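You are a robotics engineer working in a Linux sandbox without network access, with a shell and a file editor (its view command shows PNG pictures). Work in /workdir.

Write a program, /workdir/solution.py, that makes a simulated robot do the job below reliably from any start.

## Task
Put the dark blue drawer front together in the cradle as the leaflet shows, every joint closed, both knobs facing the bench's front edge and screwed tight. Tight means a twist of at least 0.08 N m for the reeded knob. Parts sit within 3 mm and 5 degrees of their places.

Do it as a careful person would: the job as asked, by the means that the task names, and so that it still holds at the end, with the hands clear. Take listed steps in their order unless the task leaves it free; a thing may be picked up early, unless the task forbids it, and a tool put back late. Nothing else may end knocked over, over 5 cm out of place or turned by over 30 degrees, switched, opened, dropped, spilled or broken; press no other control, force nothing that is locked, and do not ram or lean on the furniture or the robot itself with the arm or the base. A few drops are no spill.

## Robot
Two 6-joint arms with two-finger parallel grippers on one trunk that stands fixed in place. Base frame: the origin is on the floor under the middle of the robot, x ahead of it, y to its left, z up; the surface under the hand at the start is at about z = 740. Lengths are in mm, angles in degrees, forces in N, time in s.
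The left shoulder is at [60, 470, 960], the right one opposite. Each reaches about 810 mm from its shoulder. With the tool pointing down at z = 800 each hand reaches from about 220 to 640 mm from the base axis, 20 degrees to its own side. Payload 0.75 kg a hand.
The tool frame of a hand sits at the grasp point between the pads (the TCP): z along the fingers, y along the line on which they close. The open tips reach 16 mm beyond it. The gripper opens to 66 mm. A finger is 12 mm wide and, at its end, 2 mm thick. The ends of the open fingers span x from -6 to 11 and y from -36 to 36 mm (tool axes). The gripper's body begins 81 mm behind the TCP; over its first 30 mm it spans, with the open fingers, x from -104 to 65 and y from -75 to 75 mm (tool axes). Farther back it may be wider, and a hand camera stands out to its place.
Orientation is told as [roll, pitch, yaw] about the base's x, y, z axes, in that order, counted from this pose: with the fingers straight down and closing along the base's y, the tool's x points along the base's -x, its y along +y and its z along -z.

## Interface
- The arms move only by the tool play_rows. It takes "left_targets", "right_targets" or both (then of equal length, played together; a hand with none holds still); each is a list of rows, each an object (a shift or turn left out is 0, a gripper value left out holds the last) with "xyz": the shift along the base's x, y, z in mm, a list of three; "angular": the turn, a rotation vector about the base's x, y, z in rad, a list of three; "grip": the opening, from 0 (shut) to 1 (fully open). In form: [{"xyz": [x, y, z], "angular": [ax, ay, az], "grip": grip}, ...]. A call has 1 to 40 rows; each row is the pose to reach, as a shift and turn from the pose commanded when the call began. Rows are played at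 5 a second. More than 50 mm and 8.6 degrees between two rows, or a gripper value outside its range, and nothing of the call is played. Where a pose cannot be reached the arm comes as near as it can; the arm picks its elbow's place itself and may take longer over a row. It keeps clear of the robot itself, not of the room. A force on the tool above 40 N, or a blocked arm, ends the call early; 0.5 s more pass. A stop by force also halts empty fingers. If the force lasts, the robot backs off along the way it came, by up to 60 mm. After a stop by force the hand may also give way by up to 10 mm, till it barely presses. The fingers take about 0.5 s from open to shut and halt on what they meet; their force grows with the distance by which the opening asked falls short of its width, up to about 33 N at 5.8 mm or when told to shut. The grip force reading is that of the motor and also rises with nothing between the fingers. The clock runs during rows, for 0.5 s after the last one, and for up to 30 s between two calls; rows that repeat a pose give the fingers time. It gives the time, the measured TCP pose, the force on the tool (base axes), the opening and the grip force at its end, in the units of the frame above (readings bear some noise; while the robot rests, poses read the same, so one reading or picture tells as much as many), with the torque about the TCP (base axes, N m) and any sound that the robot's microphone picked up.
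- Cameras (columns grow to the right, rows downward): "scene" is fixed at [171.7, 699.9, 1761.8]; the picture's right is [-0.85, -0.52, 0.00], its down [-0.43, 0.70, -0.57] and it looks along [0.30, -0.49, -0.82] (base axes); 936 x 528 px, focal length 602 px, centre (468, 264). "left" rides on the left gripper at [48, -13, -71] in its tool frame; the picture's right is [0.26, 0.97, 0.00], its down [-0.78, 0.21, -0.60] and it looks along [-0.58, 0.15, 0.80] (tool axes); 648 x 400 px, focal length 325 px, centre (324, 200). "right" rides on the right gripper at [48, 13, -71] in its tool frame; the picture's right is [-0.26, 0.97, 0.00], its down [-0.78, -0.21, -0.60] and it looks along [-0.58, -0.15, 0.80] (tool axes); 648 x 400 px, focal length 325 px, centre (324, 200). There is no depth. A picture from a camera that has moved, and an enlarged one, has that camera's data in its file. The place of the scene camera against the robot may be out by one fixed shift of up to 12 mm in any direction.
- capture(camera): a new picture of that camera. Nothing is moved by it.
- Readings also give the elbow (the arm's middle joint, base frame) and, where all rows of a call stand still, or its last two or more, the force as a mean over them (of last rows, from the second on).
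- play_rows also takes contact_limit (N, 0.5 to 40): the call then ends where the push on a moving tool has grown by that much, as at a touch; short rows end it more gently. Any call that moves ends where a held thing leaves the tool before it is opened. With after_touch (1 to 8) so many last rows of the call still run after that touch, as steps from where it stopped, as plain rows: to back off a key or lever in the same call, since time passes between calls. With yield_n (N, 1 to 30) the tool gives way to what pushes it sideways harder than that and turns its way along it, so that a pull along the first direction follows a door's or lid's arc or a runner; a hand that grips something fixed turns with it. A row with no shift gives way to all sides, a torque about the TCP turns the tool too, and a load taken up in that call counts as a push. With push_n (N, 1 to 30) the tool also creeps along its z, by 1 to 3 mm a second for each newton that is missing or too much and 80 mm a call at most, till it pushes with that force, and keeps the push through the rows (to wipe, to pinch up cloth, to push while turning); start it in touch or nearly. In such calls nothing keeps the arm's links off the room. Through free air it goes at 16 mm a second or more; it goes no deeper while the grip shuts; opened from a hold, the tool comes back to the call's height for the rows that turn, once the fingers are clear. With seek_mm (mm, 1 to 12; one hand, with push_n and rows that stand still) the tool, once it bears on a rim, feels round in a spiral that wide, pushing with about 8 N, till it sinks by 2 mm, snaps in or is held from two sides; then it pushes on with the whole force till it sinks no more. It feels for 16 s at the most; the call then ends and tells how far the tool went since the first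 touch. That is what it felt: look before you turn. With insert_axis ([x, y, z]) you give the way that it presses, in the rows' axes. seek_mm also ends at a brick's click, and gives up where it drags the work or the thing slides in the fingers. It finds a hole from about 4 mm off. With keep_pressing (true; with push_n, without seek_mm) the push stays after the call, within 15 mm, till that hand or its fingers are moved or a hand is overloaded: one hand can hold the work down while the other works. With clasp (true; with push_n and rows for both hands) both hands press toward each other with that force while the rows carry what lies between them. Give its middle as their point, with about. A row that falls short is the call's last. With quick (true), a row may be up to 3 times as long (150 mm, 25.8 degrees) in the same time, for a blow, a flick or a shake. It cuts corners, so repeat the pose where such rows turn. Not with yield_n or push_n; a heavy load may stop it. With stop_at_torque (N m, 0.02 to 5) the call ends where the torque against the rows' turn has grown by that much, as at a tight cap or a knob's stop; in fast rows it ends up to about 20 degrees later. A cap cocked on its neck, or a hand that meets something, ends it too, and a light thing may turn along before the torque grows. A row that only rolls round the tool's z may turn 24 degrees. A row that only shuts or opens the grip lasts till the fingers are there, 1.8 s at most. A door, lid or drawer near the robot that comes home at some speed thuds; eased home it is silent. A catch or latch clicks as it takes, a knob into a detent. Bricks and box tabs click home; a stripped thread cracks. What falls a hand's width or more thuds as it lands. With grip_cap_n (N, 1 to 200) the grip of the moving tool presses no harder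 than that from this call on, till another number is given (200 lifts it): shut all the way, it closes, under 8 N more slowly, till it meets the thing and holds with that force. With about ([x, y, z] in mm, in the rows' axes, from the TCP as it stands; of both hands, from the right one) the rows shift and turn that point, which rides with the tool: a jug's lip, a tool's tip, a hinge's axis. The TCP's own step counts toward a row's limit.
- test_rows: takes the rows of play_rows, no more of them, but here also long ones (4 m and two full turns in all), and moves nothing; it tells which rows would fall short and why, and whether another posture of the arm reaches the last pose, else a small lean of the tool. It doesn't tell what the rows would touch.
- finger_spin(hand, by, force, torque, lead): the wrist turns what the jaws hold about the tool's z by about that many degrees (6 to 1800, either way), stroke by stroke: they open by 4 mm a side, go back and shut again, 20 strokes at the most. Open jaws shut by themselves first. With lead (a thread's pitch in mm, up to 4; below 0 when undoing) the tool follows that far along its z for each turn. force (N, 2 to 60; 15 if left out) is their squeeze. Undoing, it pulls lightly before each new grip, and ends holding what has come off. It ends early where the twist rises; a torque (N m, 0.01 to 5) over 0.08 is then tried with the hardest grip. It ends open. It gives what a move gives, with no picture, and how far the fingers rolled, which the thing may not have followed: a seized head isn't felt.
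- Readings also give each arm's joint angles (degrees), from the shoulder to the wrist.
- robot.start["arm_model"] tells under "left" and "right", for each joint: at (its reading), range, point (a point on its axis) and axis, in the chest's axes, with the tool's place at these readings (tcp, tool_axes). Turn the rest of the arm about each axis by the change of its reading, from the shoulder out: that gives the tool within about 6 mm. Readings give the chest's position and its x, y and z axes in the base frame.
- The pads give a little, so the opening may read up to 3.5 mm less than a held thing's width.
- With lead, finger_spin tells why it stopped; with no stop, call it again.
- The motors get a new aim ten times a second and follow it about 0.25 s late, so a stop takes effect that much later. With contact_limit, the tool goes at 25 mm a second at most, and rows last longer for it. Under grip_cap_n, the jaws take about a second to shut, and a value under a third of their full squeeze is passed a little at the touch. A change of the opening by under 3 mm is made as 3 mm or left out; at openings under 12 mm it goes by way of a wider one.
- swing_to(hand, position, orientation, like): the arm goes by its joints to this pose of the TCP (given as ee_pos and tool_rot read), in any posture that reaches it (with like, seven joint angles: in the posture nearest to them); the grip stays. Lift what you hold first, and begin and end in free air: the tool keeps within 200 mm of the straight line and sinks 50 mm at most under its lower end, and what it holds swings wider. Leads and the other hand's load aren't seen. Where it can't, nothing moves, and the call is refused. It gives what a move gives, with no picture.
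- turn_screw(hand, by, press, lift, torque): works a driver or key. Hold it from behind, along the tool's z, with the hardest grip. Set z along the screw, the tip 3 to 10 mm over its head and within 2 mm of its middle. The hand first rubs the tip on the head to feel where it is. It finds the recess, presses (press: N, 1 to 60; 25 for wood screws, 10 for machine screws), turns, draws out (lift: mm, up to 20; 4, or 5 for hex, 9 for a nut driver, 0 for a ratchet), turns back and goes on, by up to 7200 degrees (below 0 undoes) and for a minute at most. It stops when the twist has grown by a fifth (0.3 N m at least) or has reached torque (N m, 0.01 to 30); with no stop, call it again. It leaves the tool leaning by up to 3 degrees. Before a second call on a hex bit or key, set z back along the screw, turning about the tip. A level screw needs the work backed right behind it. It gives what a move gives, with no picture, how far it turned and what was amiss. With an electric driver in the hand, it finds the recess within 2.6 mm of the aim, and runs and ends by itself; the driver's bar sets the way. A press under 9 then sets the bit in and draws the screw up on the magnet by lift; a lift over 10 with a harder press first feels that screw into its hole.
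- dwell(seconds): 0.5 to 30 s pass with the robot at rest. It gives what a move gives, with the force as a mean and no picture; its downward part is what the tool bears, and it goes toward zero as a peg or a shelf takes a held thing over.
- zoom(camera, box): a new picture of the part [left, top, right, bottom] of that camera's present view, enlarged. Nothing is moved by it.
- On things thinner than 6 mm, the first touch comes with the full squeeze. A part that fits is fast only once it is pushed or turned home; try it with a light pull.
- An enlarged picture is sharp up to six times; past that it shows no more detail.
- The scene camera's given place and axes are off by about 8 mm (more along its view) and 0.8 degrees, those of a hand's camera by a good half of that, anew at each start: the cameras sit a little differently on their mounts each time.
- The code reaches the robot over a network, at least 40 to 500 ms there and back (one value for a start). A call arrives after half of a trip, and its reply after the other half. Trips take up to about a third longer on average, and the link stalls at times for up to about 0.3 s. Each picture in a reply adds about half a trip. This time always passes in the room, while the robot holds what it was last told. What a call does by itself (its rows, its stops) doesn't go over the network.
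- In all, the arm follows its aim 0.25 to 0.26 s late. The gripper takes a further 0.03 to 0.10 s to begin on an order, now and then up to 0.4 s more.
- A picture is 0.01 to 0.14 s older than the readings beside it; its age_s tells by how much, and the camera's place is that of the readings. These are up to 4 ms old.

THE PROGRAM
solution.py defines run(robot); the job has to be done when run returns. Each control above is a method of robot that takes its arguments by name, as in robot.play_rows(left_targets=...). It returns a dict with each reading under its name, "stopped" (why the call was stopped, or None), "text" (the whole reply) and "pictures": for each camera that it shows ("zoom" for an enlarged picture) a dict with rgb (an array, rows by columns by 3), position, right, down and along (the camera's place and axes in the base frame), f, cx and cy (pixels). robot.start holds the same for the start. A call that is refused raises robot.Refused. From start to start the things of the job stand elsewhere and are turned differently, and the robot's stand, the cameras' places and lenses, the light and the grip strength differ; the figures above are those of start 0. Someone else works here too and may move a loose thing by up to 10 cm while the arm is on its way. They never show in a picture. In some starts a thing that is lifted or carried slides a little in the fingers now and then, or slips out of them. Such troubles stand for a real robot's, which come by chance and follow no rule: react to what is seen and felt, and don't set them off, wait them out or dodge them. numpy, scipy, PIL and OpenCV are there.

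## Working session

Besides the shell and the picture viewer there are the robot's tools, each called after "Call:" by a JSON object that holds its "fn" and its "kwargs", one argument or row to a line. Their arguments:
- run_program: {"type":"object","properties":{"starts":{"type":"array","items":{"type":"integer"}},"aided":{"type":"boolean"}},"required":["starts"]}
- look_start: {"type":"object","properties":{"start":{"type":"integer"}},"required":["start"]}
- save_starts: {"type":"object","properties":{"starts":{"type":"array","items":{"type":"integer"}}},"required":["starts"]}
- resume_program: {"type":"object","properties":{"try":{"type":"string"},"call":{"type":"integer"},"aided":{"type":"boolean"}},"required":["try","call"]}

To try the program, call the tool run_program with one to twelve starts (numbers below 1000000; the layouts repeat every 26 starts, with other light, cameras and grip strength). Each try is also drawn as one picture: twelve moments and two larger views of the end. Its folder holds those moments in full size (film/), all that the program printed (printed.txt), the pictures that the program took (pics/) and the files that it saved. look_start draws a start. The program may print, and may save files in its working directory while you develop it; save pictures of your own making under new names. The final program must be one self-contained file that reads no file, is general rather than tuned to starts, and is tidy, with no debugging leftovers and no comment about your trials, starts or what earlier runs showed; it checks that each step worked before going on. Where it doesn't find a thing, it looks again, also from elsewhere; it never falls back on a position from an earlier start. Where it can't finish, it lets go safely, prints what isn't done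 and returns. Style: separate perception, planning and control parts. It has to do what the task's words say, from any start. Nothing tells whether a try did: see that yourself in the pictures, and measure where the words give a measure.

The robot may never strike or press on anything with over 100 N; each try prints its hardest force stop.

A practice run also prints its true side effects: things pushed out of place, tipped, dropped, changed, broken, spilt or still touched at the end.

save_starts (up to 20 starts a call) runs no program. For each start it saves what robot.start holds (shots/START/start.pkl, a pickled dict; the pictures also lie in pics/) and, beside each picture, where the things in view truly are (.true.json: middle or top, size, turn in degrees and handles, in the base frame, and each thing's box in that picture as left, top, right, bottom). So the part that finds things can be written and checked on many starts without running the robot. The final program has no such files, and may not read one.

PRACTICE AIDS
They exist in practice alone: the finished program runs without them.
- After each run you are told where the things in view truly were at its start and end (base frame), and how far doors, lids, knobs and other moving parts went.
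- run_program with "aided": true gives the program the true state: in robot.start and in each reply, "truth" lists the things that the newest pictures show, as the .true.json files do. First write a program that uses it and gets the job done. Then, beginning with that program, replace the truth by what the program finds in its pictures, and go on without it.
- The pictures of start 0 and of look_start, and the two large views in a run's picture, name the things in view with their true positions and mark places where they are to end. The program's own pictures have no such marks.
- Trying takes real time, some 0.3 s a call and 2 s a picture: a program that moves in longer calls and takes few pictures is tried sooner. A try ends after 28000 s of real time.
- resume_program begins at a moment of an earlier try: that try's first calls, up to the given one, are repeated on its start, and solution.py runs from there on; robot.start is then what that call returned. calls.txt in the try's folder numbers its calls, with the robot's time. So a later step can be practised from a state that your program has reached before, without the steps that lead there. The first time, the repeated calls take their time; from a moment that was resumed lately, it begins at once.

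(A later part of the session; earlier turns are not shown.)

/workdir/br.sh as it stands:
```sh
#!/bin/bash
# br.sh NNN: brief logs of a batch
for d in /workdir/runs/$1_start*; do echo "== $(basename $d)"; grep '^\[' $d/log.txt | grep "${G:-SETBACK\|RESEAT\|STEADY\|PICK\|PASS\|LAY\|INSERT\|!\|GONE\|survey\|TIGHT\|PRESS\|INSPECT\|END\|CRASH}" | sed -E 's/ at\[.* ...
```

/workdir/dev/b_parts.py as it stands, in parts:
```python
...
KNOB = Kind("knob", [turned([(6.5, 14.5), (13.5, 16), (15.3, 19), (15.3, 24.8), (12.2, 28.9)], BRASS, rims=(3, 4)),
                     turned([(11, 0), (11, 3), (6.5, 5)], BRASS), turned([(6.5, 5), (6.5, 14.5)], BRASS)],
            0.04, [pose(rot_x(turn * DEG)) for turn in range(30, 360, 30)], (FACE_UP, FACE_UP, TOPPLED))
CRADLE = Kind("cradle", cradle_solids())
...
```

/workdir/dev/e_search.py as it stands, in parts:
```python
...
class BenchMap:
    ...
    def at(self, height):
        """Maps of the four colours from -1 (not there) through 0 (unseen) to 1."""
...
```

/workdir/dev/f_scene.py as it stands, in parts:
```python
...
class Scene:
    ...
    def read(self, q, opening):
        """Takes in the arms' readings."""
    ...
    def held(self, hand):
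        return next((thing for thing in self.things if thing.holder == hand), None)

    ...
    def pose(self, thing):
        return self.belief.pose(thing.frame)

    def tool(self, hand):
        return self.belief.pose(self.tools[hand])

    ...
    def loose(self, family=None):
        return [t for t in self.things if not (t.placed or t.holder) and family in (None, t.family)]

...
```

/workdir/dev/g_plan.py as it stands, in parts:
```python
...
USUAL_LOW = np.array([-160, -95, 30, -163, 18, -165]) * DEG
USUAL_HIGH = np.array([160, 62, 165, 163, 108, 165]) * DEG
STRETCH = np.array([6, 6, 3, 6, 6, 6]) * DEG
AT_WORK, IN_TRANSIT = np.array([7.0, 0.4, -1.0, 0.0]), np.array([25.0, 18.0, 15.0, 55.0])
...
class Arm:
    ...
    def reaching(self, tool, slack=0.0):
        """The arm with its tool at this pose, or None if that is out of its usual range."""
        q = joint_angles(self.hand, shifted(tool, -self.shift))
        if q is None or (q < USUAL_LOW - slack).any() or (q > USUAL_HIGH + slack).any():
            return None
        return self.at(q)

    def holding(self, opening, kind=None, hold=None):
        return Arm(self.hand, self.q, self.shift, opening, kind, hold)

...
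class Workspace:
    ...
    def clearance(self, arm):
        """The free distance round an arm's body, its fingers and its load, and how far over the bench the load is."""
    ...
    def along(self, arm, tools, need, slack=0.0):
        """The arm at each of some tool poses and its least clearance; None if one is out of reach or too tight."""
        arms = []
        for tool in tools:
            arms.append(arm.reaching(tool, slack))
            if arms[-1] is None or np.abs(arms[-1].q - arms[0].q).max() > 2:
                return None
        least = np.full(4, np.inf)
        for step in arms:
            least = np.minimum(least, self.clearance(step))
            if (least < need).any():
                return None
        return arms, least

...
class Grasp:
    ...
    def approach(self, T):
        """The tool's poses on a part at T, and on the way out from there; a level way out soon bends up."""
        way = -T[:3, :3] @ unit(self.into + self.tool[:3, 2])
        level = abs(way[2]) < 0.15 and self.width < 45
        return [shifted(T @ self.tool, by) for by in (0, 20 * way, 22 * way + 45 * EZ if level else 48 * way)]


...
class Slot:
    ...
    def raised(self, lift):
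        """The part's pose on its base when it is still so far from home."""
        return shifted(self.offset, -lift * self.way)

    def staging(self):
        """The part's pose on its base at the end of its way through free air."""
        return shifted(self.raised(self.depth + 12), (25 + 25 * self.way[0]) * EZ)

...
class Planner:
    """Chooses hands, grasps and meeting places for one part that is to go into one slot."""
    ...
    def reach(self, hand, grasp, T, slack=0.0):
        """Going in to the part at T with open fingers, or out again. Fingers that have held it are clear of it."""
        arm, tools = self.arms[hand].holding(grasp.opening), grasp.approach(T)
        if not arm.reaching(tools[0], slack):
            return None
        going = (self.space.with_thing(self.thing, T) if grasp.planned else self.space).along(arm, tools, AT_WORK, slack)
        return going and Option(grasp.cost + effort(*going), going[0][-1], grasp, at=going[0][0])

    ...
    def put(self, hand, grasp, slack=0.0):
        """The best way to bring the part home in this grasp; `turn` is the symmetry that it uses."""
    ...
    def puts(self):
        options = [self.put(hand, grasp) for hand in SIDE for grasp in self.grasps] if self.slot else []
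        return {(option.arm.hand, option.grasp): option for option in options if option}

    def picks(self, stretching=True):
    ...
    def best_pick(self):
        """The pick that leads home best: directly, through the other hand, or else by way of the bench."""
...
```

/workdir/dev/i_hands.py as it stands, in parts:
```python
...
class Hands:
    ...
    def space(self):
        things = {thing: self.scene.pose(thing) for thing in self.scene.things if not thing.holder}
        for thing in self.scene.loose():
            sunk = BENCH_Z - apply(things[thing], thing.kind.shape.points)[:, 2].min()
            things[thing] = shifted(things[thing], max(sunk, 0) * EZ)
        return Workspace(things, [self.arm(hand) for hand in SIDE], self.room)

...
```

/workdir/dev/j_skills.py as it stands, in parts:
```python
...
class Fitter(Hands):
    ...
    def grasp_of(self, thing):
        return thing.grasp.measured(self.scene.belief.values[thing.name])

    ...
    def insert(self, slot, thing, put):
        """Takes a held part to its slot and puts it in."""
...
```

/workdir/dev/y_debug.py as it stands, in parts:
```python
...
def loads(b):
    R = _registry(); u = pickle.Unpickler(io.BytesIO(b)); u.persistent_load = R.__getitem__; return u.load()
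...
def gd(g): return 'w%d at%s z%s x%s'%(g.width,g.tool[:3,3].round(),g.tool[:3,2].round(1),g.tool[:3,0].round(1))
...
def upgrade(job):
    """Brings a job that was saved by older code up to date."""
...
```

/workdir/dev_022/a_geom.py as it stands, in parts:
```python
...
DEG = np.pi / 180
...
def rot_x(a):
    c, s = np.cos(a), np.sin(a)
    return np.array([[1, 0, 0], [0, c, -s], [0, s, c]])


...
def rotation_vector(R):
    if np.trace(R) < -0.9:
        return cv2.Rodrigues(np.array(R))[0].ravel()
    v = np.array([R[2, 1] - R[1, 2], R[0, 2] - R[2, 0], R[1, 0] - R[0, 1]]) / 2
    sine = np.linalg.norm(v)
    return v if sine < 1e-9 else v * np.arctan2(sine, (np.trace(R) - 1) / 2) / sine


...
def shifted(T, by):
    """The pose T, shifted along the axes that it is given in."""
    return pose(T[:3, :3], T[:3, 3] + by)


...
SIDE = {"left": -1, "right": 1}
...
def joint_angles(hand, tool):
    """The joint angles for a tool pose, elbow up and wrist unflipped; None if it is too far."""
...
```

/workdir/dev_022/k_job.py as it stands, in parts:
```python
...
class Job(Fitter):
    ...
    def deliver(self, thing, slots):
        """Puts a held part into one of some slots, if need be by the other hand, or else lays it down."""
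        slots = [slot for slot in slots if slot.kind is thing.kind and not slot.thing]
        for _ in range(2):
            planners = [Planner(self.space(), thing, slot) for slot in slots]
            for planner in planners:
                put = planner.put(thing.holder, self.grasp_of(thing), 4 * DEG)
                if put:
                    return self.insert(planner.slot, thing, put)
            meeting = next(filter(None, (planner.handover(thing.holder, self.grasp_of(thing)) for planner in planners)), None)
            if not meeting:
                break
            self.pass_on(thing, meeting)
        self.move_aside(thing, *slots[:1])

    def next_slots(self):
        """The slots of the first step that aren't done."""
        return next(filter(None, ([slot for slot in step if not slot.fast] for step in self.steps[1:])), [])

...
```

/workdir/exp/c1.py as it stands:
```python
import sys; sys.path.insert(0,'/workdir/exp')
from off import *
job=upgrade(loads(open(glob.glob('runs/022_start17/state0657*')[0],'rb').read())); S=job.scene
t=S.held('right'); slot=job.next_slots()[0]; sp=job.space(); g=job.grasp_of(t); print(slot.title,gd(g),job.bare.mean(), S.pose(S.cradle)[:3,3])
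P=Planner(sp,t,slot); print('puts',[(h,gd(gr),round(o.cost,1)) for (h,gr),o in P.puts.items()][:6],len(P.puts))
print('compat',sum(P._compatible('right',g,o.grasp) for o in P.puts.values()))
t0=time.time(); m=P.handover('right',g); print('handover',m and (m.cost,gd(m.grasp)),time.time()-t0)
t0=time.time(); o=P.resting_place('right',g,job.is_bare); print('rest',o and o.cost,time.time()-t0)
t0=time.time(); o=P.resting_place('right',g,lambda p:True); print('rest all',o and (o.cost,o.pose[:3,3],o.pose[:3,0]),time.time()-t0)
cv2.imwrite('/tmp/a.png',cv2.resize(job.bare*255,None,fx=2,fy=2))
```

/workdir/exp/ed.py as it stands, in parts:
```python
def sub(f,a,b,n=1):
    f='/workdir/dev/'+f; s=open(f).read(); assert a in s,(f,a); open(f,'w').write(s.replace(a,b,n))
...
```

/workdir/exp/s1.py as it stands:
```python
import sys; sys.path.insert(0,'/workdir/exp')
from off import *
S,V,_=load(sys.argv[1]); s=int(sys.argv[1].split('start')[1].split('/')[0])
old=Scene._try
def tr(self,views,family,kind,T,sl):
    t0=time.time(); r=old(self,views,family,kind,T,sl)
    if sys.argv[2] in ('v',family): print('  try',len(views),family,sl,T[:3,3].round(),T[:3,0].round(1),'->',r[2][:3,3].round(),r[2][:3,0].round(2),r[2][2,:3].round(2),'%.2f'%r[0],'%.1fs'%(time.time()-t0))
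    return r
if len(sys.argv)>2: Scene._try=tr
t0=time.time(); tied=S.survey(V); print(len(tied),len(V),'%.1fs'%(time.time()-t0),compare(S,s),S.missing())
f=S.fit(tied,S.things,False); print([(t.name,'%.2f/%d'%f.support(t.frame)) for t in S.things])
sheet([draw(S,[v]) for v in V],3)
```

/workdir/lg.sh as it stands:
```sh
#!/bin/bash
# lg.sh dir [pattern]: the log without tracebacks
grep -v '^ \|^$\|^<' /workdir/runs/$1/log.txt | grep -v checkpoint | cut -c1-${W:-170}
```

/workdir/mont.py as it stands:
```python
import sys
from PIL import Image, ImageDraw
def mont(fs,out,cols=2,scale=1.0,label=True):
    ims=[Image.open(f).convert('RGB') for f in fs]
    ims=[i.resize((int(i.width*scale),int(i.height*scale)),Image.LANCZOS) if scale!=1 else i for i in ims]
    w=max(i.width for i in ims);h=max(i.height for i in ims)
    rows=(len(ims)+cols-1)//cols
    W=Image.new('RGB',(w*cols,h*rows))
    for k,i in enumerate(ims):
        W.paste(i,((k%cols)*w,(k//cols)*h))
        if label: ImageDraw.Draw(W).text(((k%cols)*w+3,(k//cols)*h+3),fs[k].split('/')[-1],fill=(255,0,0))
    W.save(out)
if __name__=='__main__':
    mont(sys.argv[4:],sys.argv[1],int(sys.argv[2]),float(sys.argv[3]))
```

```bash
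cd /workdir && cat > exp/c2.py <<'E'
import sys; sys.path.insert(0,'/workdir/exp')
from off import *
job=upgrade(loads(open(glob.glob(sys.argv[1]+'*')[0],'rb').read())); S=job.scene
t=(S.loose('knob') or [S.held('right')])[0]; sp=job.space()
for slot in job.steps[-1]:
  if slot.thing: continue
  P=Planner(sp,t,slot); base=sp.things[slot.base.thing]; print(slot.title,base[:3,3],rotation_vector(base[:3,:3])/DEG)
  for sl in (0,2,4,6,8):
    os_=[o for h in SIDE for g in P.grasps if (o:=P.put(h,g,sl*DEG))]
    print(sl,len(os_),[(o.arm.hand,gd(o.grasp),round(float(o.cost),1),(o.arm.q/DEG).round()) for o in sorted(os_,key=lambda o:o.cost)[:1]])
  for h in SIDE:
    rows=[]
    for g in P.grasps:
      if g.tool[0,2]<np.cos(28*DEG): continue
      arm=P.arms[h].holding(g.width,KNOB,g.hold)
      for turn in KNOB.symmetries:
        poses=[slot.offset,slot.staging(),slot.raised(24)]+[slot.offset@pose(rot_x(r)) for r in slot.rolls]
        tools=[base@T@turn@g.tool for T in poses]+g.approach(base@poses[-1]@turn)
        qs=[joint_angles(h,shifted(x,-arm.shift)) for x in tools]
        if any(q is None for q in qs): continue
        qs=np.array(qs); out=np.maximum(USUAL_LOW-qs,qs-USUAL_HIGH).max(0)/DEG; cl=np.min([P.space.clearance(arm.at(q)) for q in qs],0)
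        rows.append((max(out.max(),0)+np.maximum(AT_WORK-cl,0)[:2].sum(),h,gd(g),(qs[0]/DEG).round(),out.round(),cl[:2].round(1)))
    for r in sorted(rows,key=lambda r:r[0])[:2]: print('  ',*r[1:])
E
python3 exp/c2.py runs/022_start17/state0657; ls runs/022_start25/state05*; python3 exp/c2.py runs/022_start25/state0509; G="PICK knob\|INSERT.*knob" ./br.sh 022 | cut -c1-70 | tr '\n' ' ' | sed 's/== /\n/g; s/\[[0-9 ]*\]//g; s/PICK knob [0-9]*//g'
```

```text
right knob [469.93  12.44 846.89] [ 0.4  -2.58  0.21]
0 0 []
2 0 []
4 0 []
6 24 [('left', 'w30 at[-30.  -0.   3.] z[ 0.9  0.  -0.3] x[0.3 0.  0.9]', 1.2, array([ 70.,  40.,  93., -99.,  58., -18.]))]
8 24 [('left', 'w30 at[-30.  -0.   3.] z[ 0.9  0.  -0.3] x[0.3 0.  0.9]', 1.2, array([ 70.,  40.,  93., -99.,  58., -18.]))]
   left w30 at[-30.  -0.   3.] z[ 0.9  0.  -0.3] x[0.3 0.  0.9] [  65.   53.   94. -131.   70.   65.] [ -89.   -9.  -49.  -32.  -36. -100.] [15.9 11.7]
   left w30 at[-30.  -0.   3.] z[ 0.9  0.  -0.3] x[0.3 0.  0.9] [  65.   49.   94. -121.   60.   29.] [-88.  -4. -36. -42. -32. -72.] [31.6 11.7]
   right w30 at[-30.  -0.   3.] z[ 0.9  0.  -0.3] x[0.3 0.  0.9] [ 68.  53.  75. -89.  62. -56.] [ -89.   -7.  -45.  -32.  -37. -100.] [17.2 11.7]
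   right w30 at[-30.  -0.   3.] z[ 0.9  0.  -0.3] x[0.3 0.  0.9] [ 70.  60.  61. -82.  74. -92.] [-88.  -2. -31. -42. -32. -71.] [32.  11.7]
runs/022_start25/state0509_t671.70.pkl
left knob [528.14 159.62 845.91] [-0.2  -0.61  0.06]
0 36 [('left', 'w30 at[-30.  -0.   3.] z[ 0.9  0.  -0.3] x[0.3 0.  0.9]', 0.2, array([  50.,   25.,  124., -127.,   51.,    6.]))]
2 36 [('left', 'w30 at[-30.  -0.   3.] z[ 0.9  0.  -0.3] x[0.3 0.  0.9]', 0.2, array([  50.,   25.,  124., -127.,   51.,    6.]))]
4 36 [('left', 'w30 at[-30.  -0.   3.] z[ 0.9  0.  -0.3] x[0.3 0.  0.9]', 0.2, array([  50.,   25.,  124., -127.,   51.,    6.]))]
6 36 [('left', 'w30 at[-30.  -0.   3.] z[ 0.9  0.  -0.3] x[0.3 0.  0.9]', 0.2, array([  50.,   25.,  124., -127.,   51.,    6.]))]
8 36 [('left', 'w30 at[-30.  -0.   3.] z[ 0.9  0.  -0.3] x[0.3 0.  0.9]', 0.2, array([  50.,   25.,  124., -127.,   51.,    6.]))]
   left w30 at[-29.  -0.  -0.] z[1. 0. 0.] x[0. 0. 1.] [  52.   47.  111. -126.   77.  163.] [-105.  -15.  -48.  -37.  -28.   -1.] [26.4 11.6]
   left w30 at[-29.  -0.  -0.] z[1. 0. 0.] x[0. 0. 1.] [  52.   47.  111. -126.   77.  133.] [-105.  -15.  -48.  -37.  -28.  -31.] [26.6 11.6]
right knob [527.75   0.16 846.06] [ 0.33 -0.18  0.07]
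0 24 [('left', 'w30 at[-29.  -0.  -0.] z[1. 0. 0.] x[0. 0. 1.]', 1.2, array([  66.,   53.,   79., -107.,   72.,  104.]))]
2 36 [('left', 'w30 at[-29.  -0.  -0.] z[1. 0. 0.] x[0. 0. 1.]', 1.2, array([  66.,   53.,   79., -107.,   72.,  104.]))]
4 48 [('left', 'w30 at[-29.  -0.  -0.] z[1. 0. 0.] x[0. 0. 1.]', 1.2, array([  66.,   53.,   79., -107.,   72.,  104.]))]
6 48 [('left', 'w30 at[-29.  -0.  -0.] z[1. 0. 0.] x[0. 0. 1.]', 1.2, array([  66.,   53.,   79., -107.,   72.,  104.]))]
8 60 [('left', 'w30 at[-30.  -0.   3.] z[ 0.9  0.  -0.3] x[0.3 0.  0.9]', 1.1, array([  63.,   41.,   89., -101.,   51.,  -21.]))]
   left w30 at[-29.  -0.  -0.] z[1. 0. 0.] x[0. 0. 1.] [  63.   61.   72. -109.   71.  137.] [-94.  -1. -42. -54. -34. -27.] [27.6 11.6]
   left w30 at[-29.  -0.  -0.] z[1. 0. 0.] x[0. 0. 1.] [  63.   61.   72. -109.   71.  107.] [-94.  -1. -42. -54. -34. -57.] [27.7 11.6]
   right w30 at[-30.  -0.   3.] z[ 0.9  0.  -0.3] x[0.3 0.  0.9] [ 63.  57.  66. -86.  57. -63.] [-94.  -5. -36. -30. -32. -99.] [27.4 11.7]
   right w30 at[-30.  -0.  -3.] z[0.9 0.  0.3] x[-0.3  0.   0.9] [ 63.  57.  66. -86.  57. 117.] [-94.  -5. -36. -30. -32.  -5.] [27.4 11.8]

022_start14   left w30 c 0.3 left knob  INSERT left knob left cost 0.2   right w30 c 2.0 right knob  INSERT right knob right cost 1.8 
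022_start15 
022_start16   left w30 c 0.2 left knob  INSERT left knob left cost 0.1   right w30 c 6.1 right knob   left w30 c 2.3 right knob  INSERT right knob left cost 1.9 
022_start17   left w30 c 0.2 left knob  INSERT left knob left cost 0.1   right w30 c 6.0 right knob   right w30 c 6.5 right knob 
022_start18   left w30 c 0.3 left knob  INSERT left knob left cost 0.1   right w30 c 6.1 right knob   left w30 c 1.8 right knob  INSERT right knob left cost 1.5 
022_start19   left w30 c 0.3 left knob  INSERT left knob left cost 0.1   right w30 c 6.0 right knob   left w30 c 2.3 right knob  INSERT right knob left cost 2.0 
022_start20   right w30 c 7.1 None   right w30 c 0.6 right knob  INSERT right knob right cost 0.5   left w30 c 0.8 left knob  INSERT left knob left cost 0.6 
022_start21   left w30 c 0.4 left knob  INSERT left knob left cost 0.2   right w30 c 1.0 right knob   right w30 c 1.0 right knob  INSERT right knob right cost 0.8 
022_start22 
022_start23 
022_start24 
022_start25   left w30 c 2.5 left knob   right w30 c 6.1 left knob  INSERT right knob right cost 1.2   left w30 c 7.1 left knob   left w30 c 0.4 left knob   left w30 c 1.6 left knob 
```

```bash
cd /workdir && cat > /tmp/ed5.py <<'E'
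import sys; sys.path.insert(0,'/workdir/exp')
from ed import *
sub('g_plan.py','''            arms.append(arm.reaching(tool, slack))
            if arms[-1] is None or np.abs(arms[-1].q - arms[0].q).max() > 2:
                return None
''','''            there = arm.reaching(tool, slack)
            if there is None or arms and np.abs(there.q - arms[-1].q).max() > 2:
                return None
            arms.append(there)
''')
sub('g_plan.py','''        options = [self.put(hand, grasp) for hand in SIDE for grasp in self.grasps] if self.slot else []
        return {(option.arm.hand, option.grasp): option for option in options if option}
''','''        """The ways to bring the part home, by hand and grasp; stretched if there are no others."""
        for slack in (0, STRETCH / 2) if self.slot else ():
            options = list(filter(None, (self.put(hand, grasp, slack) for hand in SIDE for grasp in self.grasps)))
            if options:
                return {(option.arm.hand, option.grasp): option for option in options}
        return {}
''')
sub('k_job.py','self.grasp_of(thing), 4 * DEG)','self.grasp_of(thing), STRETCH)')
E
python3 /tmp/ed5.py; python3 exp/c2.py runs/022_start17/state0657 | head -4;  python3 exp/c1.py; for s in 16/state048 18/state068 19/state06; do ls runs/022_start$s*; done
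```

```text
right knob [469.93  12.44 846.89] [ 0.4  -2.58  0.21]
0 24 [('left', 'w30 at[-30.  -0.   3.] z[ 0.9  0.  -0.3] x[0.3 0.  0.9]', 0.9, array([  69.,   40.,   99., -116.,   60.,   24.]))]
2 24 [('left', 'w30 at[-30.  -0.   3.] z[ 0.9  0.  -0.3] x[0.3 0.  0.9]', 0.9, array([  69.,   40.,   99., -116.,   60.,   24.]))]
4 24 [('left', 'w30 at[-30.  -0.   3.] z[ 0.9  0.  -0.3] x[0.3 0.  0.9]', 0.9, array([  69.,   40.,   99., -116.,   60.,   24.]))]
right knob w30 at[-12.   0.  -0.] z[-1.  0.  0.] x[0. 0. 1.] 0.701277590828723 [471.62  93.24 740.11]
puts [('left', 'w30 at[-30.  -0.   3.] z[ 0.9  0.  -0.3] x[0.3 0.  0.9]', np.float64(0.9)), ('left', 'w30 at[-30.  -0.  -3.] z[0.9 0.  0.3] x[ 0.3  0.  -0.9]', np.float64(0.9)), ('left', 'w30 at[-30.  -1.   2.] z[ 0.9  0.2 -0.3] x[ 0.3 -0.5  0.8]', np.float64(0.9)), ('left', 'w30 at[-30.   1.  -2.] z[ 0.9 -0.2  0.3] x[ 0.3  0.5 -0.8]', np.float64(0.9)), ('left', 'w30 at[-30.  -2.   1.] z[ 0.9  0.3 -0.2] x[ 0.3 -0.8  0.5]', np.float64(0.9)), ('left', 'w30 at[-30.   2.  -1.] z[ 0.9 -0.3  0.2] x[ 0.3  0.8 -0.5]', np.float64(0.9))] 24
compat 4
handover (np.float64(1.0675323582249812), 'w30 at[-30.  -3.   0.] z[ 0.9  0.3 -0. ] x[ 0.3 -0.9  0. ]') 0.15062785148620605
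rest None 3.3310964107513428
rest all None 4.143319368362427
runs/022_start16/state0480_t682.30.pkl
runs/022_start16/state0485_t693.90.pkl
runs/022_start18/state0683_t1094.70.pkl
runs/022_start18/state0688_t1104.50.pkl
runs/022_start19/state0634_t867.20.pkl
runs/022_start19/state0639_t879.60.pkl
runs/022_start19/state0659_t909.00.pkl
runs/022_start19/state0695_t960.90.pkl
```

```bash
cd /workdir && sed -i 's/(FACE_UP, FACE_UP, TOPPLED))/(FACE_UP, FACE_UP, TOPPLED, FACE_DOWN))/' dev/b_parts.py && cat > exp/c3.py <<'E'
import sys; sys.path.insert(0,'/workdir/exp')
from off import *
for f in sys.argv[1:]:
    job=upgrade(loads(open(glob.glob(f+'*')[0],'rb').read())); S=job.scene
    t=S.loose('knob')[0]; sp=job.space(); slot=job.next_slots()[0]; P=Planner(sp,t,slot); base=sp.things[slot.base.thing]
    o=P.best_pick(); print(f,slot.title,base[:3,3],S.pose(t)[:3,3],{h:sum(k[0]==h for k in P.puts) for h in SIDE},o.arm.hand,gd(o.grasp),o.cost)
    h='right'; rows=[]
    for g in P.grasps:
      if g.tool[0,2]<np.cos(28*DEG): continue
      arm=P.arms[h].holding(g.width,KNOB,g.hold)
      for turn in KNOB.symmetries:
        poses=[slot.offset,slot.staging(),slot.raised(24)]+[slot.offset@pose(rot_x(r)) for r in slot.rolls]
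        tools=[base@T@turn@g.tool for T in poses]+g.approach(base@poses[-1]@turn)
        qs=[joint_angles(h,shifted(x,-arm.shift)) for x in tools]
        if any(q is None for q in qs): continue
        qs=np.array(qs); out=np.maximum(USUAL_LOW-qs,qs-USUAL_HIGH).max(0)/DEG; cl=np.min([P.space.clearance(arm.at(q)) for q in qs],0)
        rows.append((max(out.max(),0)+np.maximum(AT_WORK-cl,0)[:2].sum(),h,gd(g),(qs[0]/DEG).round(),(qs[5]/DEG).round(),out.round(),cl[:2].round(1),bool(P.reach(h,g,base@poses[-1]@turn))))
    for r in sorted(rows,key=lambda r:r[0])[:2]: print('  ',*r[1:])
E
python3 exp/c3.py runs/022_start16/state0485 runs/022_start18/state0688 runs/022_start19/state0639 runs/022_start17/state0625
```

```text
runs/022_start16/state0485 right knob [469.85   5.31 846.03] [ 321.62 -326.77  739.88] {'left': 24, 'right': 12} right w30 at[-30.   3.  -0.] z[ 0.9 -0.3  0. ] x[ 0.3  0.9 -0. ] 0.9832979937398718
   right w30 at[-30.  -0.   3.] z[ 0.9  0.  -0.3] x[0.3 0.  0.9] [ 68.  53.  73. -86.  61. -58.] [  65.   54.   90. -130.   66.   64.] [ -90.   -8.  -43.  -33.  -36. -101.] [21.8 11.7] True
   right w30 at[-30.  -0.   3.] z[ 0.9  0.  -0.3] x[0.3 0.  0.9] [ 69.  61.  59. -80.  73. -94.] [  65.   50.   90. -119.   57.   27.] [-88.  -1. -29. -44. -32. -69.] [36.8 11.7] True
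runs/022_start18/state0688 right knob [476.09  -0.47 845.9 ] [ 330.56 -323.99  740.17] {'left': 24, 'right': 12} right w30 at[-30.  -2.  -1.] z[0.9 0.3 0.2] x[ 0.3 -0.8 -0.5] 0.8233960076510426
   right w30 at[-30.  -0.   3.] z[ 0.9  0.  -0.3] x[0.3 0.  0.9] [ 67.  53.  73. -86.  61. -58.] [  64.   54.   90. -129.   66.   64.] [ -90.   -8.  -43.  -34.  -36. -100.] [26.5 11.7] True
   right w30 at[-30.  -0.   3.] z[ 0.9  0.  -0.3] x[0.3 0.  0.9] [ 69.  61.  59. -80.  73. -94.] [  65.   50.   90. -119.   56.   27.] [-89.  -1. -29. -44. -33. -68.] [38.2 11.7] True
runs/022_start19/state0639 right knob [472.43   9.82 845.9 ] [ 400.57 -339.47  739.35] {'left': 24, 'right': 12} right w30 at[-30.   3.  -0.] z[ 0.9 -0.3  0. ] x[ 0.3  0.9 -0. ] 0.9348811208229677
   right w30 at[-30.  -0.   3.] z[ 0.9  0.  -0.3] x[0.3 0.  0.9] [ 69.  53.  73. -87.  62. -58.] [  65.   54.   90. -130.   67.   63.] [ -89.   -8.  -43.  -33.  -37. -101.] [22.5 11.7] True
   right w30 at[-30.  -0.   3.] z[ 0.9  0.  -0.3] x[0.3 0.  0.9] [ 70.  60.  60. -81.  73. -94.] [  66.   50.   90. -119.   57.   27.] [-88.  -2. -30. -44. -32. -69.] [35.1 11.7] True
runs/022_start17/state0625 right knob [470.6   12.96 846.94] [ 399.83 -355.14  738.68] {'left': 12, 'right': 12} right w30 at[-30.   3.  -0.] z[ 0.9 -0.3  0. ] x[ 0.3  0.9 -0. ] 1.1158527542746255
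   right w30 at[-30.  -0.   3.] z[ 0.9  0.  -0.3] x[0.3 0.  0.9] [ 68.  54.  73. -87.  62. -58.] [  65.   55.   90. -130.   67.   63.] [ -89.   -7.  -43.  -33.  -37. -101.] [18.8 11.7] True
   right w30 at[-30.  -0.   3.] z[ 0.9  0.  -0.3] x[0.3 0.  0.9] [ 70.  61.  59. -81.  74. -94.] [  65.   50.   90. -119.   58.   27.] [-88.  -1. -29. -44. -32. -69.] [33.9 11.7] True
```

```bash
cd /workdir && W=200 ./lg.sh 022_start22 | awk -F'[][ ]' '$2>=228 && $2<=330' | cut -c1-190 | sed -E 's/  +/ /g'
```

```text
[228 316] lift 0.4..0.9 aside 0.9 [0.4 1.2 0.7] rot [-0.8 0.9 0.9] lean -6.1 F [ 2. -1. 13.]
[230 316] look upright 40 d0.2/0.3 160/213 101/104 ERR [0. 0. 0.]
[230 316] lift 0.6..1.1 aside 0.5 [1.8 1.2 0.8] rot [-0.7 1.4 1. ] lean -6.9 F [ 2. -1. 13.]
[235 321] look upright 40 d6.8/4.9 108/163 66/76 76/77 ERR [ 1.4 -0.3 -0.5]
[235 321] lift -0.5..0.2 aside 1.9 [ 6.8 -0.3 -0.4] rot [0. 4.4 2. ] lean -4.3 F 
[236 323] PICK panel 98 left w5 at[-21. -2. 6.] z[ 1. 0.1 -0.2] x[-0.3 0.4 -0.9] cost 0.2 q [-18. 32. 91. -12. 57. -91.] left panel
[238 336] look panel 98 d4.6/2.5 30/31 34/53 35/54 ERR [-9.5 -2.4 0.8]
[240 337] look panel 98 d0.4/0.1 4/4 39/62 39/62 ERR [-9.5 -2. 0.7]
[245 343] look panel 98 d8.8/5.8 18/20 54/54 ERR [-7.1 -0.6 -8.5]
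[245 343] held w5 at[-29. -3. 4.] z[ 1. 0.1 -0.2] x[-0.2 0.4 -0.9] width 3.4
[245 343] INSERT left panel left cost 0.4 q [ 62. 16. 117. -103. 70. 109.]
[247 352] look panel 98 d0.2/0.2 0/0 53/53 ERR [ 8.5 -0.9 2.8]
[252 364] look panel 98 d0.5/0.7 81/106 61/88 62/88 ERR [ 9.1 -0.6 2.7]
[252 364] lift 141.5..142.7 aside 1.7 [ -0.2 -1.6 142.1] rot [ 0.5 -0.5 0.7] lean -0.7 F [-3. 4. 1.]
[256 368] settle [-0.2 -2.1 9.3] [ 0.5 -0.6 0.6] [ 0.3 -0.5 -0.3] [ 0.2 0.9 -0.4] [-0.6 0.5 -1.2] F [-2. 7. 2.]
[258 368] look panel 98 d0.1/0.1 74/106 56/94 55/94 36/98 55/94 38/85 55/89 18/118 57/100 30/119 30/90 8/129 15/84 5/111 14/83 ERR [ 9. -1.2 3.5]
[258 368] lift 131.7..132.0 aside 1.1 [ -0.6 0.7 131.8] rot [ 0.1 -0.2 0.2] lean -0.6 F [-2. 7. 2.]
[261 370] look panel 98 d0.0/0.1 85/107 56/93 57/94 ERR [ 8.5 -1. 2.9]
[261 370] lift 132.2..132.4 aside 0.4 [ -0.3 -0.1 132.3] rot [ 0.1 -0.1 0.1] lean -0.5 F [ 4. -9. -6.]
[261 370] STEP left panel 129 [0. 0. 0.]
[262 372] lift 124.6..124.8 aside 0.7 [ 0.6 0.1 124.7] rot [ 0.1 0. -0.1] lean -0.5 F [-1. -2. 3.]
[264 372] look panel 98 d0.0/0.1 81/104 56/87 56/87 ERR [ 9.7 -1.7 3.4]
[264 372] lift 124.5..124.9 aside 0.6 [ 0.2 0.1 124.7] rot [ 0.2 -0.2 -0. ] lean -0.3 F [-1. -2. 3.]
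[267 376] settle [ 0.2 0.1 12.1] [ 0.8 0.5 -0.8] [0.5 0.5 2.1] [-0. -0.6 -0. ] F [-3. 8. 2.]
[269 376] look panel 98 d0.1/0.2 51/89 52/84 53/84 ERR [ 9.5 -1.2 2.8]
[269 376] lift 111.7..112.5 aside 0.4 [ -0.2 -0.5 112.1] rot [ 0.4 0.1 -0.1] lean -0.2 F [-3. 8. 2.]
[269 376] STEP left panel 109 [0. 0. 0.]
[270 378] lift 103.3..103.5 aside 0.9 [ -0.4 -0.4 103.4] rot [0.1 0.3 0.1] lean -0.2 F [-1. -0. 3.]
[272 378] look panel 98 d0.1/0.2 40/81 50/79 50/79 ERR [ 9.2 -1. 3. ]
[272 378] lift 103.1..103.5 aside 0.8 [ -0.4 -0.3 103.3] rot [0.2 0.3 0. ] lean -0.3 F [-1. -0. 3.]
[272 378] PUSH left panel 5
[272 378] lift 103.1..103.5 aside 0.8 [ -0.4 -0.3 103.3] rot [0.2 0.3 0. ] lean -0.3 F [-1. -0. 3.]
[273 380] lift 86.6..87.1 aside 1.1 [-0.2 1. 86.9] rot [-0.2 0.1 0.4] lean -0.3 F [2. 0. 4.]
[274 381] lift 68.7..68.9 aside 1.6 [-0.4 1.2 68.8] rot [0.1 0.2 0.3] lean -0.3 F [-0. 1. 4.]
[275 383] lift 52.4..52.5 aside 0.4 [ 0.1 -0. 52.5] rot [0. 0.1 0.3] lean -0.3 F [-5. 7. 4.]
[276 384] lift 36.1..36.4 aside 1.3 [ 0.6 0.1 36.2] rot [ 0.1 -0. 0.5] lean -0.3 F [-5. 6. 4.]
[277 386] lift 21.2..22.5 aside 2.4 [ 0.5 -1.7 21.8] rot [-0.6 -0.2 0. ] lean -0.3 F [-4. 3. 4.]
[278 387] lift 16.8..19.3 aside 4.7 [ 2.4 1.3 18. ] rot [-1. -1.4 0.8] lean -0.3 F [-8. 11. 14.]
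[279 389] lift 16.7..19.8 aside 6.7 [ 3.6 0.9 18.2] rot [-1.3 -1.7 1.1] lean -0.3 F [-9. 16. 18.]
[280 390] lift 11.6..17.2 aside 4.9 [ 2.2 2.5 14.3] rot [-2.4 -1. 1.5] lean -0.3 F [-4. 2. 19.]
[281 392] lift 5.3..13.5 aside 3.0 [0.3 4.2 9.3] rot [-3.6 0.1 2.3] lean -0.3 F [-6. 3. 30.]
[282 393] lift 5.4..13.1 aside 3.6 [1.6 4.2 9.2] rot [-3.4 0.4 1.9] lean -0.3 F [-5. 0. 28.]
[283 394] ! play_rows stopped in row 1 (left hand): the held thing left the tool; the commanded pose is now the measured one | stopped in row 1 (left hand): the held thing left the tool; t
[283 394] lift -15.6..-12.8 aside 11.4 [ -0.4 11. -14.3] rot [-1.1 2.5 2.2] lean -0.3 F [ 0. 0. -1.]
[288 399] look panel 98 d0.8/0.8 25/46 3/27 4/24 16/35 6/34 8/45 7/30 8/23 3/23 LOST ERR [ 1.6 2.8 40. ]
[288 399] SETBACK Lost("the panel isn't where it should be") ['fill', 'deliver', 'insert', 'fit', 'find', 'expect']
[289 401] RESEAT left panel
[293 406] look panel 98 d0.0/0.0 45/93 3/22 12/26 7/26 2/23 18/57 11/28 14/31 7/27 LOST ERR [ 1.6 2.8 40. ]
[293 406] SETBACK Lost("the panel isn't where it should be") ['reseat', 'close_on', 'find', 'expect']
[308 433] survey tied 7 of 8 ra12[473 100 774] ra19[317 58 750] st33[476 -57 847] st47[470 258 848] pa95[ 371 -206 757] pa98[474 180 850] cr102[473 100 740] kn104[369 585 740] kn232[ 429 -
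[309 451] PICK upright 325 left w20 at[ 0. -1. 34.] z[ 0. 0.9 -0.3] x[ 0. -0.3 -0.9] cost 7.6 q [ 59. 41. 84. -41. 60. -0.] muntin
[311 456] look upright 325 d14.9/4.2 88/95 12/22 22/27 ERR [-47.2 -10.7 -20. ]
[313 458] look upright 325 d10.0/0.8 70/75 16/31 28/31 ERR [-43.7 -10.7 -30.7]
[317 463] settle [-3.8 -6.1 4.3] [-3.9 -6.3 4. ] [-3.8 -6.1 4.2] [-3.7 -6.1 4.2] F [-20. 3. 20.]
[320 468] SETBACK Setback("the hand doesn't get to the upright") ['fill', 'pick', 'close_on']
[320 468] PICK upright 325 left w20 at[ 0. -1. 34.] z[ 0. 0.9 -0.3] x[ 0. -0.3 -0.9] cost 7.4 q [ 61. 43. 83. -45. 60. 3.] muntin
[322 470] look upright 325 d0.2/0.0 75/109 12/26 12/15 8/20 9/15 8/28 10/31 8/13 17/36 LOST ERR [ 1.3 -9.5 -5.7]
[322 470] SETBACK Lost("the upright isn't where it should be") ['fill', 'pick', 'close_on', 'find', 'expect']
```

```bash
cd /workdir && python3 mont.py /tmp/b.png 3 0.62 runs/022_start22/look0{238,240,245}.jpg && python3 mont.py /tmp/c.png 1 0.93 runs/022_start22/look0{258,272}.jpg && python3 -c "
import cv2,numpy as np
a,b=cv2.imread('/tmp/b.png'),cv2.imread('/tmp/c.png'); w=min(a.shape[1],b.shape[1]); cv2.imwrite('/tmp/a.png',np.vstack([a[:,:w],b[:,:w]]))"; python3 exp/s1.py runs/022_start22/survey0011.pkl panel | cut -c1-160 | head -20
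```

```text
  try 1 panel 0 [ 339. -162.  750.] [ 0.  0. -1.] -> [ 338. -164.  751.] [-0.    0.04 -1.  ] [-1.    0.04 -0.  ] 0.74 0.0s
  try 1 panel 0 [ 339. -162.  750.] [ 0.  0. -1.] -> [ 334. -164.  751.] [-0.01 -0.02 -1.  ] [-1.   -0.01  0.02] 0.78 0.0s
  try 1 panel 0 [333. 381. 750.] [ 0. -0. -1.] -> [331. 381. 746.] [ 0.15  0.23 -0.96] [-0.96  0.19 -0.19] 0.44 0.0s
  try 1 panel 0 [333. 381. 750.] [ 0. -0. -1.] -> [333. 376. 760.] [ 0.14  0.   -0.99] [-0.99  0.02 -0.14] 0.37 0.0s
  try 1 panel 0 [333. 381. 750.] [ 0. -0. -1.] -> [331. 381. 746.] [ 0.15  0.23 -0.96] [-0.96  0.19 -0.2 ] 0.48 0.0s
  try 1 panel 0 [333. 381. 750.] [ 0. -0. -1.] -> [333. 376. 761.] [ 0.14 -0.   -0.99] [-0.99  0.02 -0.14] 0.37 0.0s
  try 6 panel 0 [ 366. -225.  750.] [ 0.  0. -1.] -> [ 365. -218.  758.] [-0.04 -0.23 -0.97] [-0.97 -0.23 -0.04] 0.54 0.1s
  try 6 panel 0 [ 366. -225.  750.] [ 0.  0. -1.] -> [ 374. -224.  751.] [-0.    0.13 -0.99] [-0.99  0.   -0.13] 0.58 0.1s
  try 6 panel 0 [588.  84. 750.] [ 0. -0. -1.] -> [603.  72. 738.] [-0.03  0.02 -1.  ] [-1.   -0.03 -0.03] 0.83 0.1s
  try 6 panel 0 [588.  84. 750.] [ 0. -0. -1.] -> [603.  73. 742.] [-0.01  0.06 -1.  ] [-1.   -0.06  0.  ] 0.49 0.1s
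  try 6 panel 0 [ 366. -225.  750.] [ 0.  0. -1.] -> [ 366. -225.  750.] [ 0.  0. -1.] [-1.  0.  0.] 0.00 0.1s
  try 6 panel 0 [ 366. -225.  750.] [ 0.  0. -1.] -> [ 367. -225.  737.] [-0.03 -0.12 -0.99] [-0.99 -0.03  0.12] 0.39 0.1s
  try 8 panel 0 [ 363. -210.  750.] [ 0.  0. -1.] -> [ 362. -209.  758.] [-0.02  0.   -1.  ] [-1.    0.   -0.02] 0.95 0.1s
  try 8 panel 0 [ 363. -210.  750.] [ 0.  0. -1.] -> [ 368. -203.  760.] [-0.01 -0.05 -1.  ] [-1.   -0.01  0.05] 0.47 0.1s
8 8 8.7s ra/ra[-2  5  1] ra/ra[-2  4  0] up/st[-4  5  0] up/mu[-4  6  0] up/st[-3  6 -1] kn/kn[-5  6  1] pa/pa[-2  7 -1] pa/pa[-1  4  0] cradle [470.   95.5] 0.
[('rail 12', '1.00/190'), ('rail 19', '0.99/295'), ('upright 33', '0.90/146'), ('upright 40', '0.99/98'), ('upright 47', '0.88/113'), ('knob 54', '0.93/61'), ('
```

View /tmp/a.png

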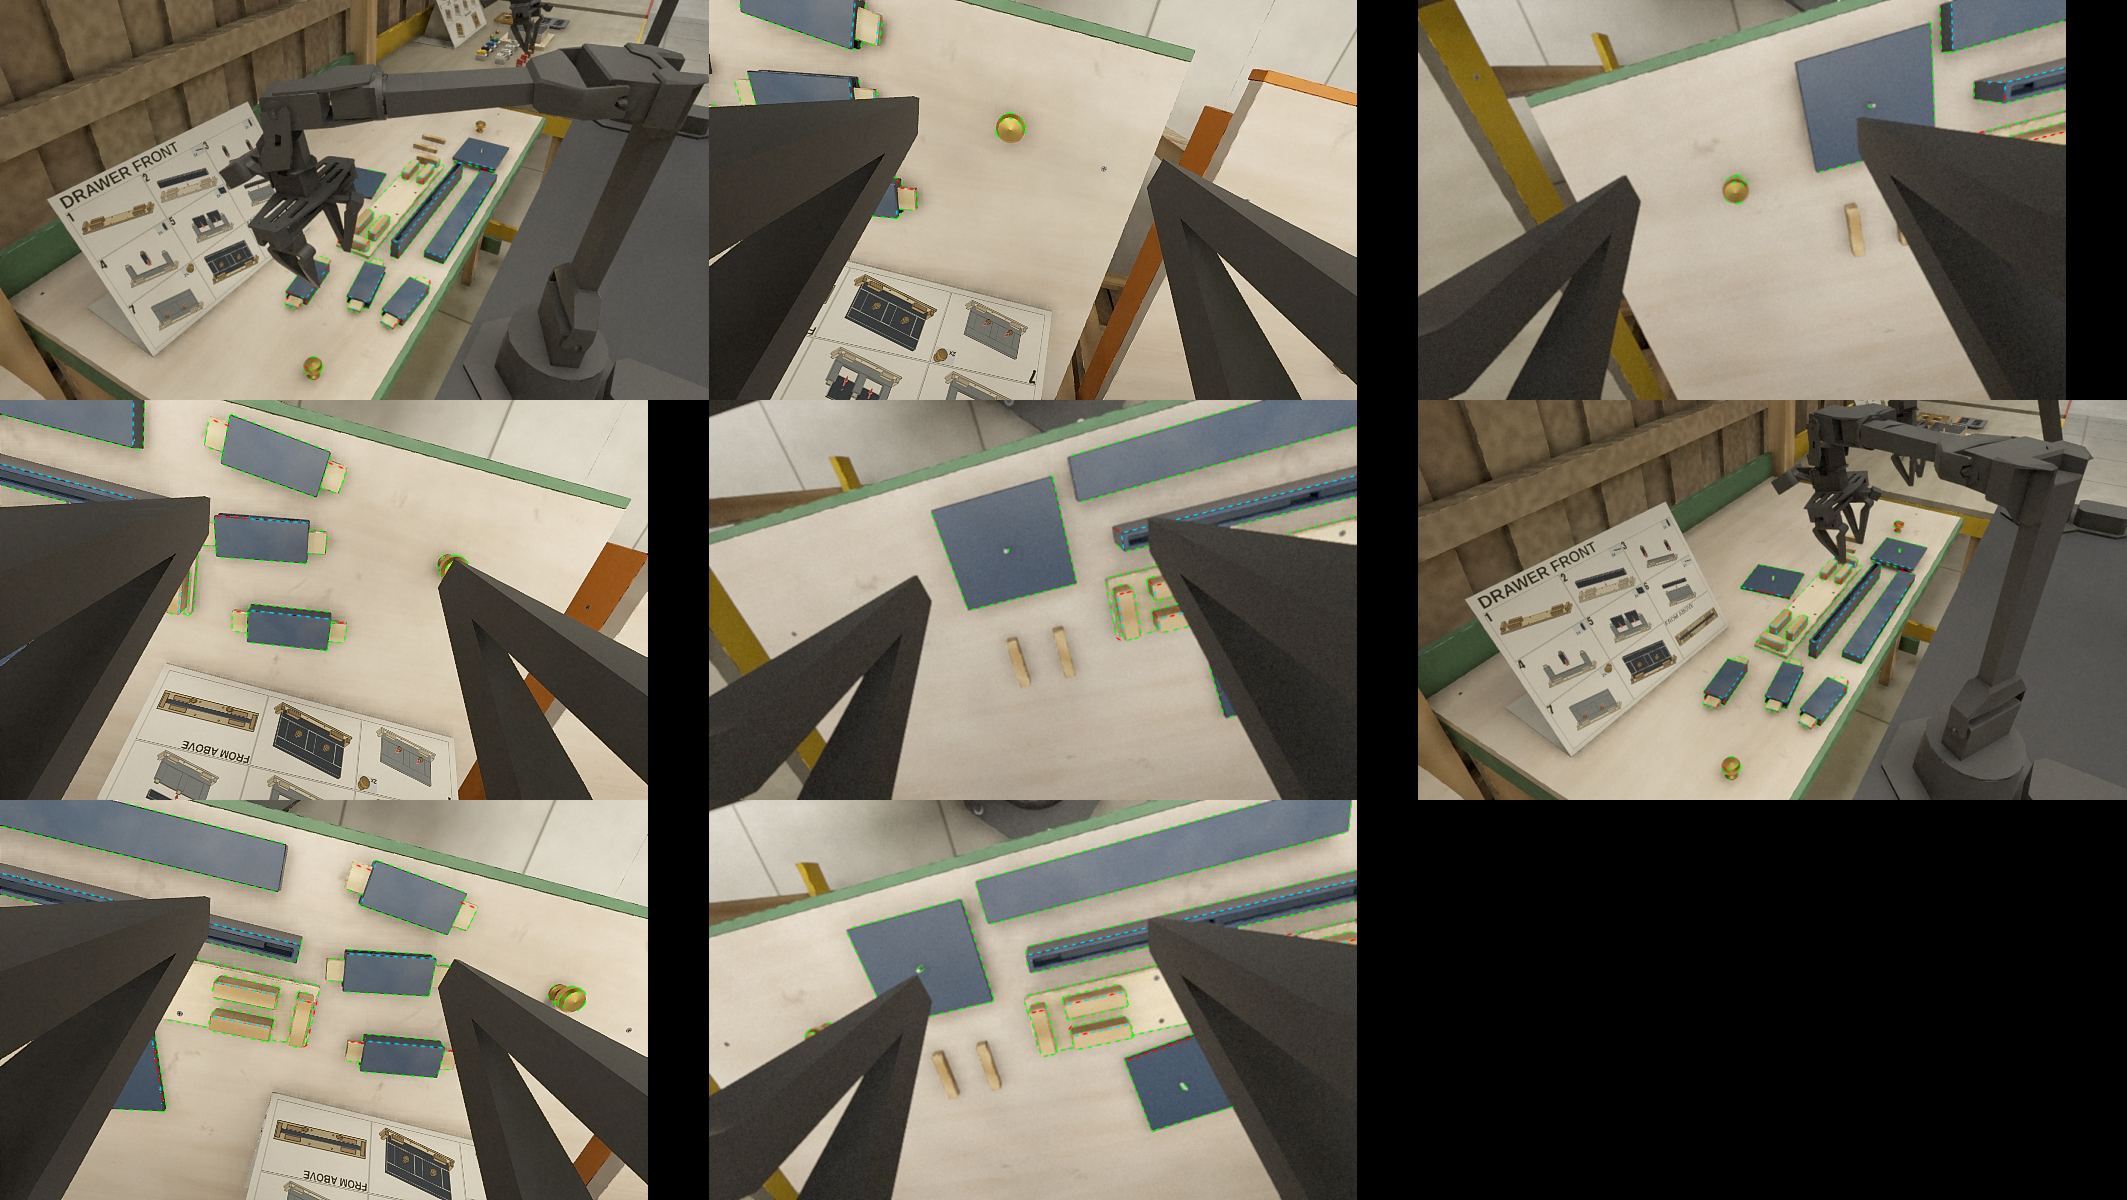

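```bash
cd /workdir && ./lg.sh 022_start22 | grep "survey" | head -3 | cut -c1-400;  W=400 ./lg.sh 022_start22 | grep "survey" | head -3; grep -n "GONE" runs/022_start22/log.txt | head
```

```text
[11 10] survey tied 8 of 8 ra12[385  88 763] ra19[314  55 750] mu33[311 370 751] mu40[394 370 750] mu47[496 420 749] pa95[ 364 -209  758] pa98[601  64 743] cr102[470  95 
[308 433] survey tied 7 of 8 ra12[473 100 774] ra19[317  58 750] st33[476 -57 847] st47[470 258 848] pa95[ 371 -206  757] pa98[474 180 850] cr102[473 100 740] kn104[369 5
[338 499] survey tied 7 of 8 ra12[472 101 774] ra19[316  59 750] st33[476 -57 847] st47[469 259 848] pa95[ 371 -205  758] cr102[472 101 740] kn104[368 586 740] kn232[ 429
[11 10] survey tied 8 of 8 ra12[385  88 763] ra19[314  55 750] mu33[311 370 751] mu40[394 370 750] mu47[496 420 749] pa95[ 364 -209  758] pa98[601  64 743] cr102[470  95 740] kn104[374 582 741] kn232[ 420 -365  740] [] 20s
[308 433] survey tied 7 of 8 ra12[473 100 774] ra19[317  58 750] st33[476 -57 847] st47[470 258 848] pa95[ 371 -206  757] pa98[474 180 850] cr102[473 100 740] kn104[369 585 740] kn232[ 429 -362  740] mu325[424 181 785] [] 17s
[338 499] survey tied 7 of 8 ra12[472 101 774] ra19[316  59 750] st33[476 -57 847] st47[469 259 848] pa95[ 371 -205  758] cr102[472 101 740] kn104[368 586 740] kn232[ 429 -361  740] pa483[423 174 778] ['upright'] 26s
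```

```bash
cd /workdir && python3 -c "
import cv2,numpy as np
a,b=cv2.imread('/tmp/b.png'),cv2.imread('/tmp/c.png'); w=min(a.shape[1],b.shape[1]); cv2.imwrite('/tmp/d.png',np.vstack([a[:,:w],b[:b.shape[0]//2,:w]]))"
```

```text
(no output)
```

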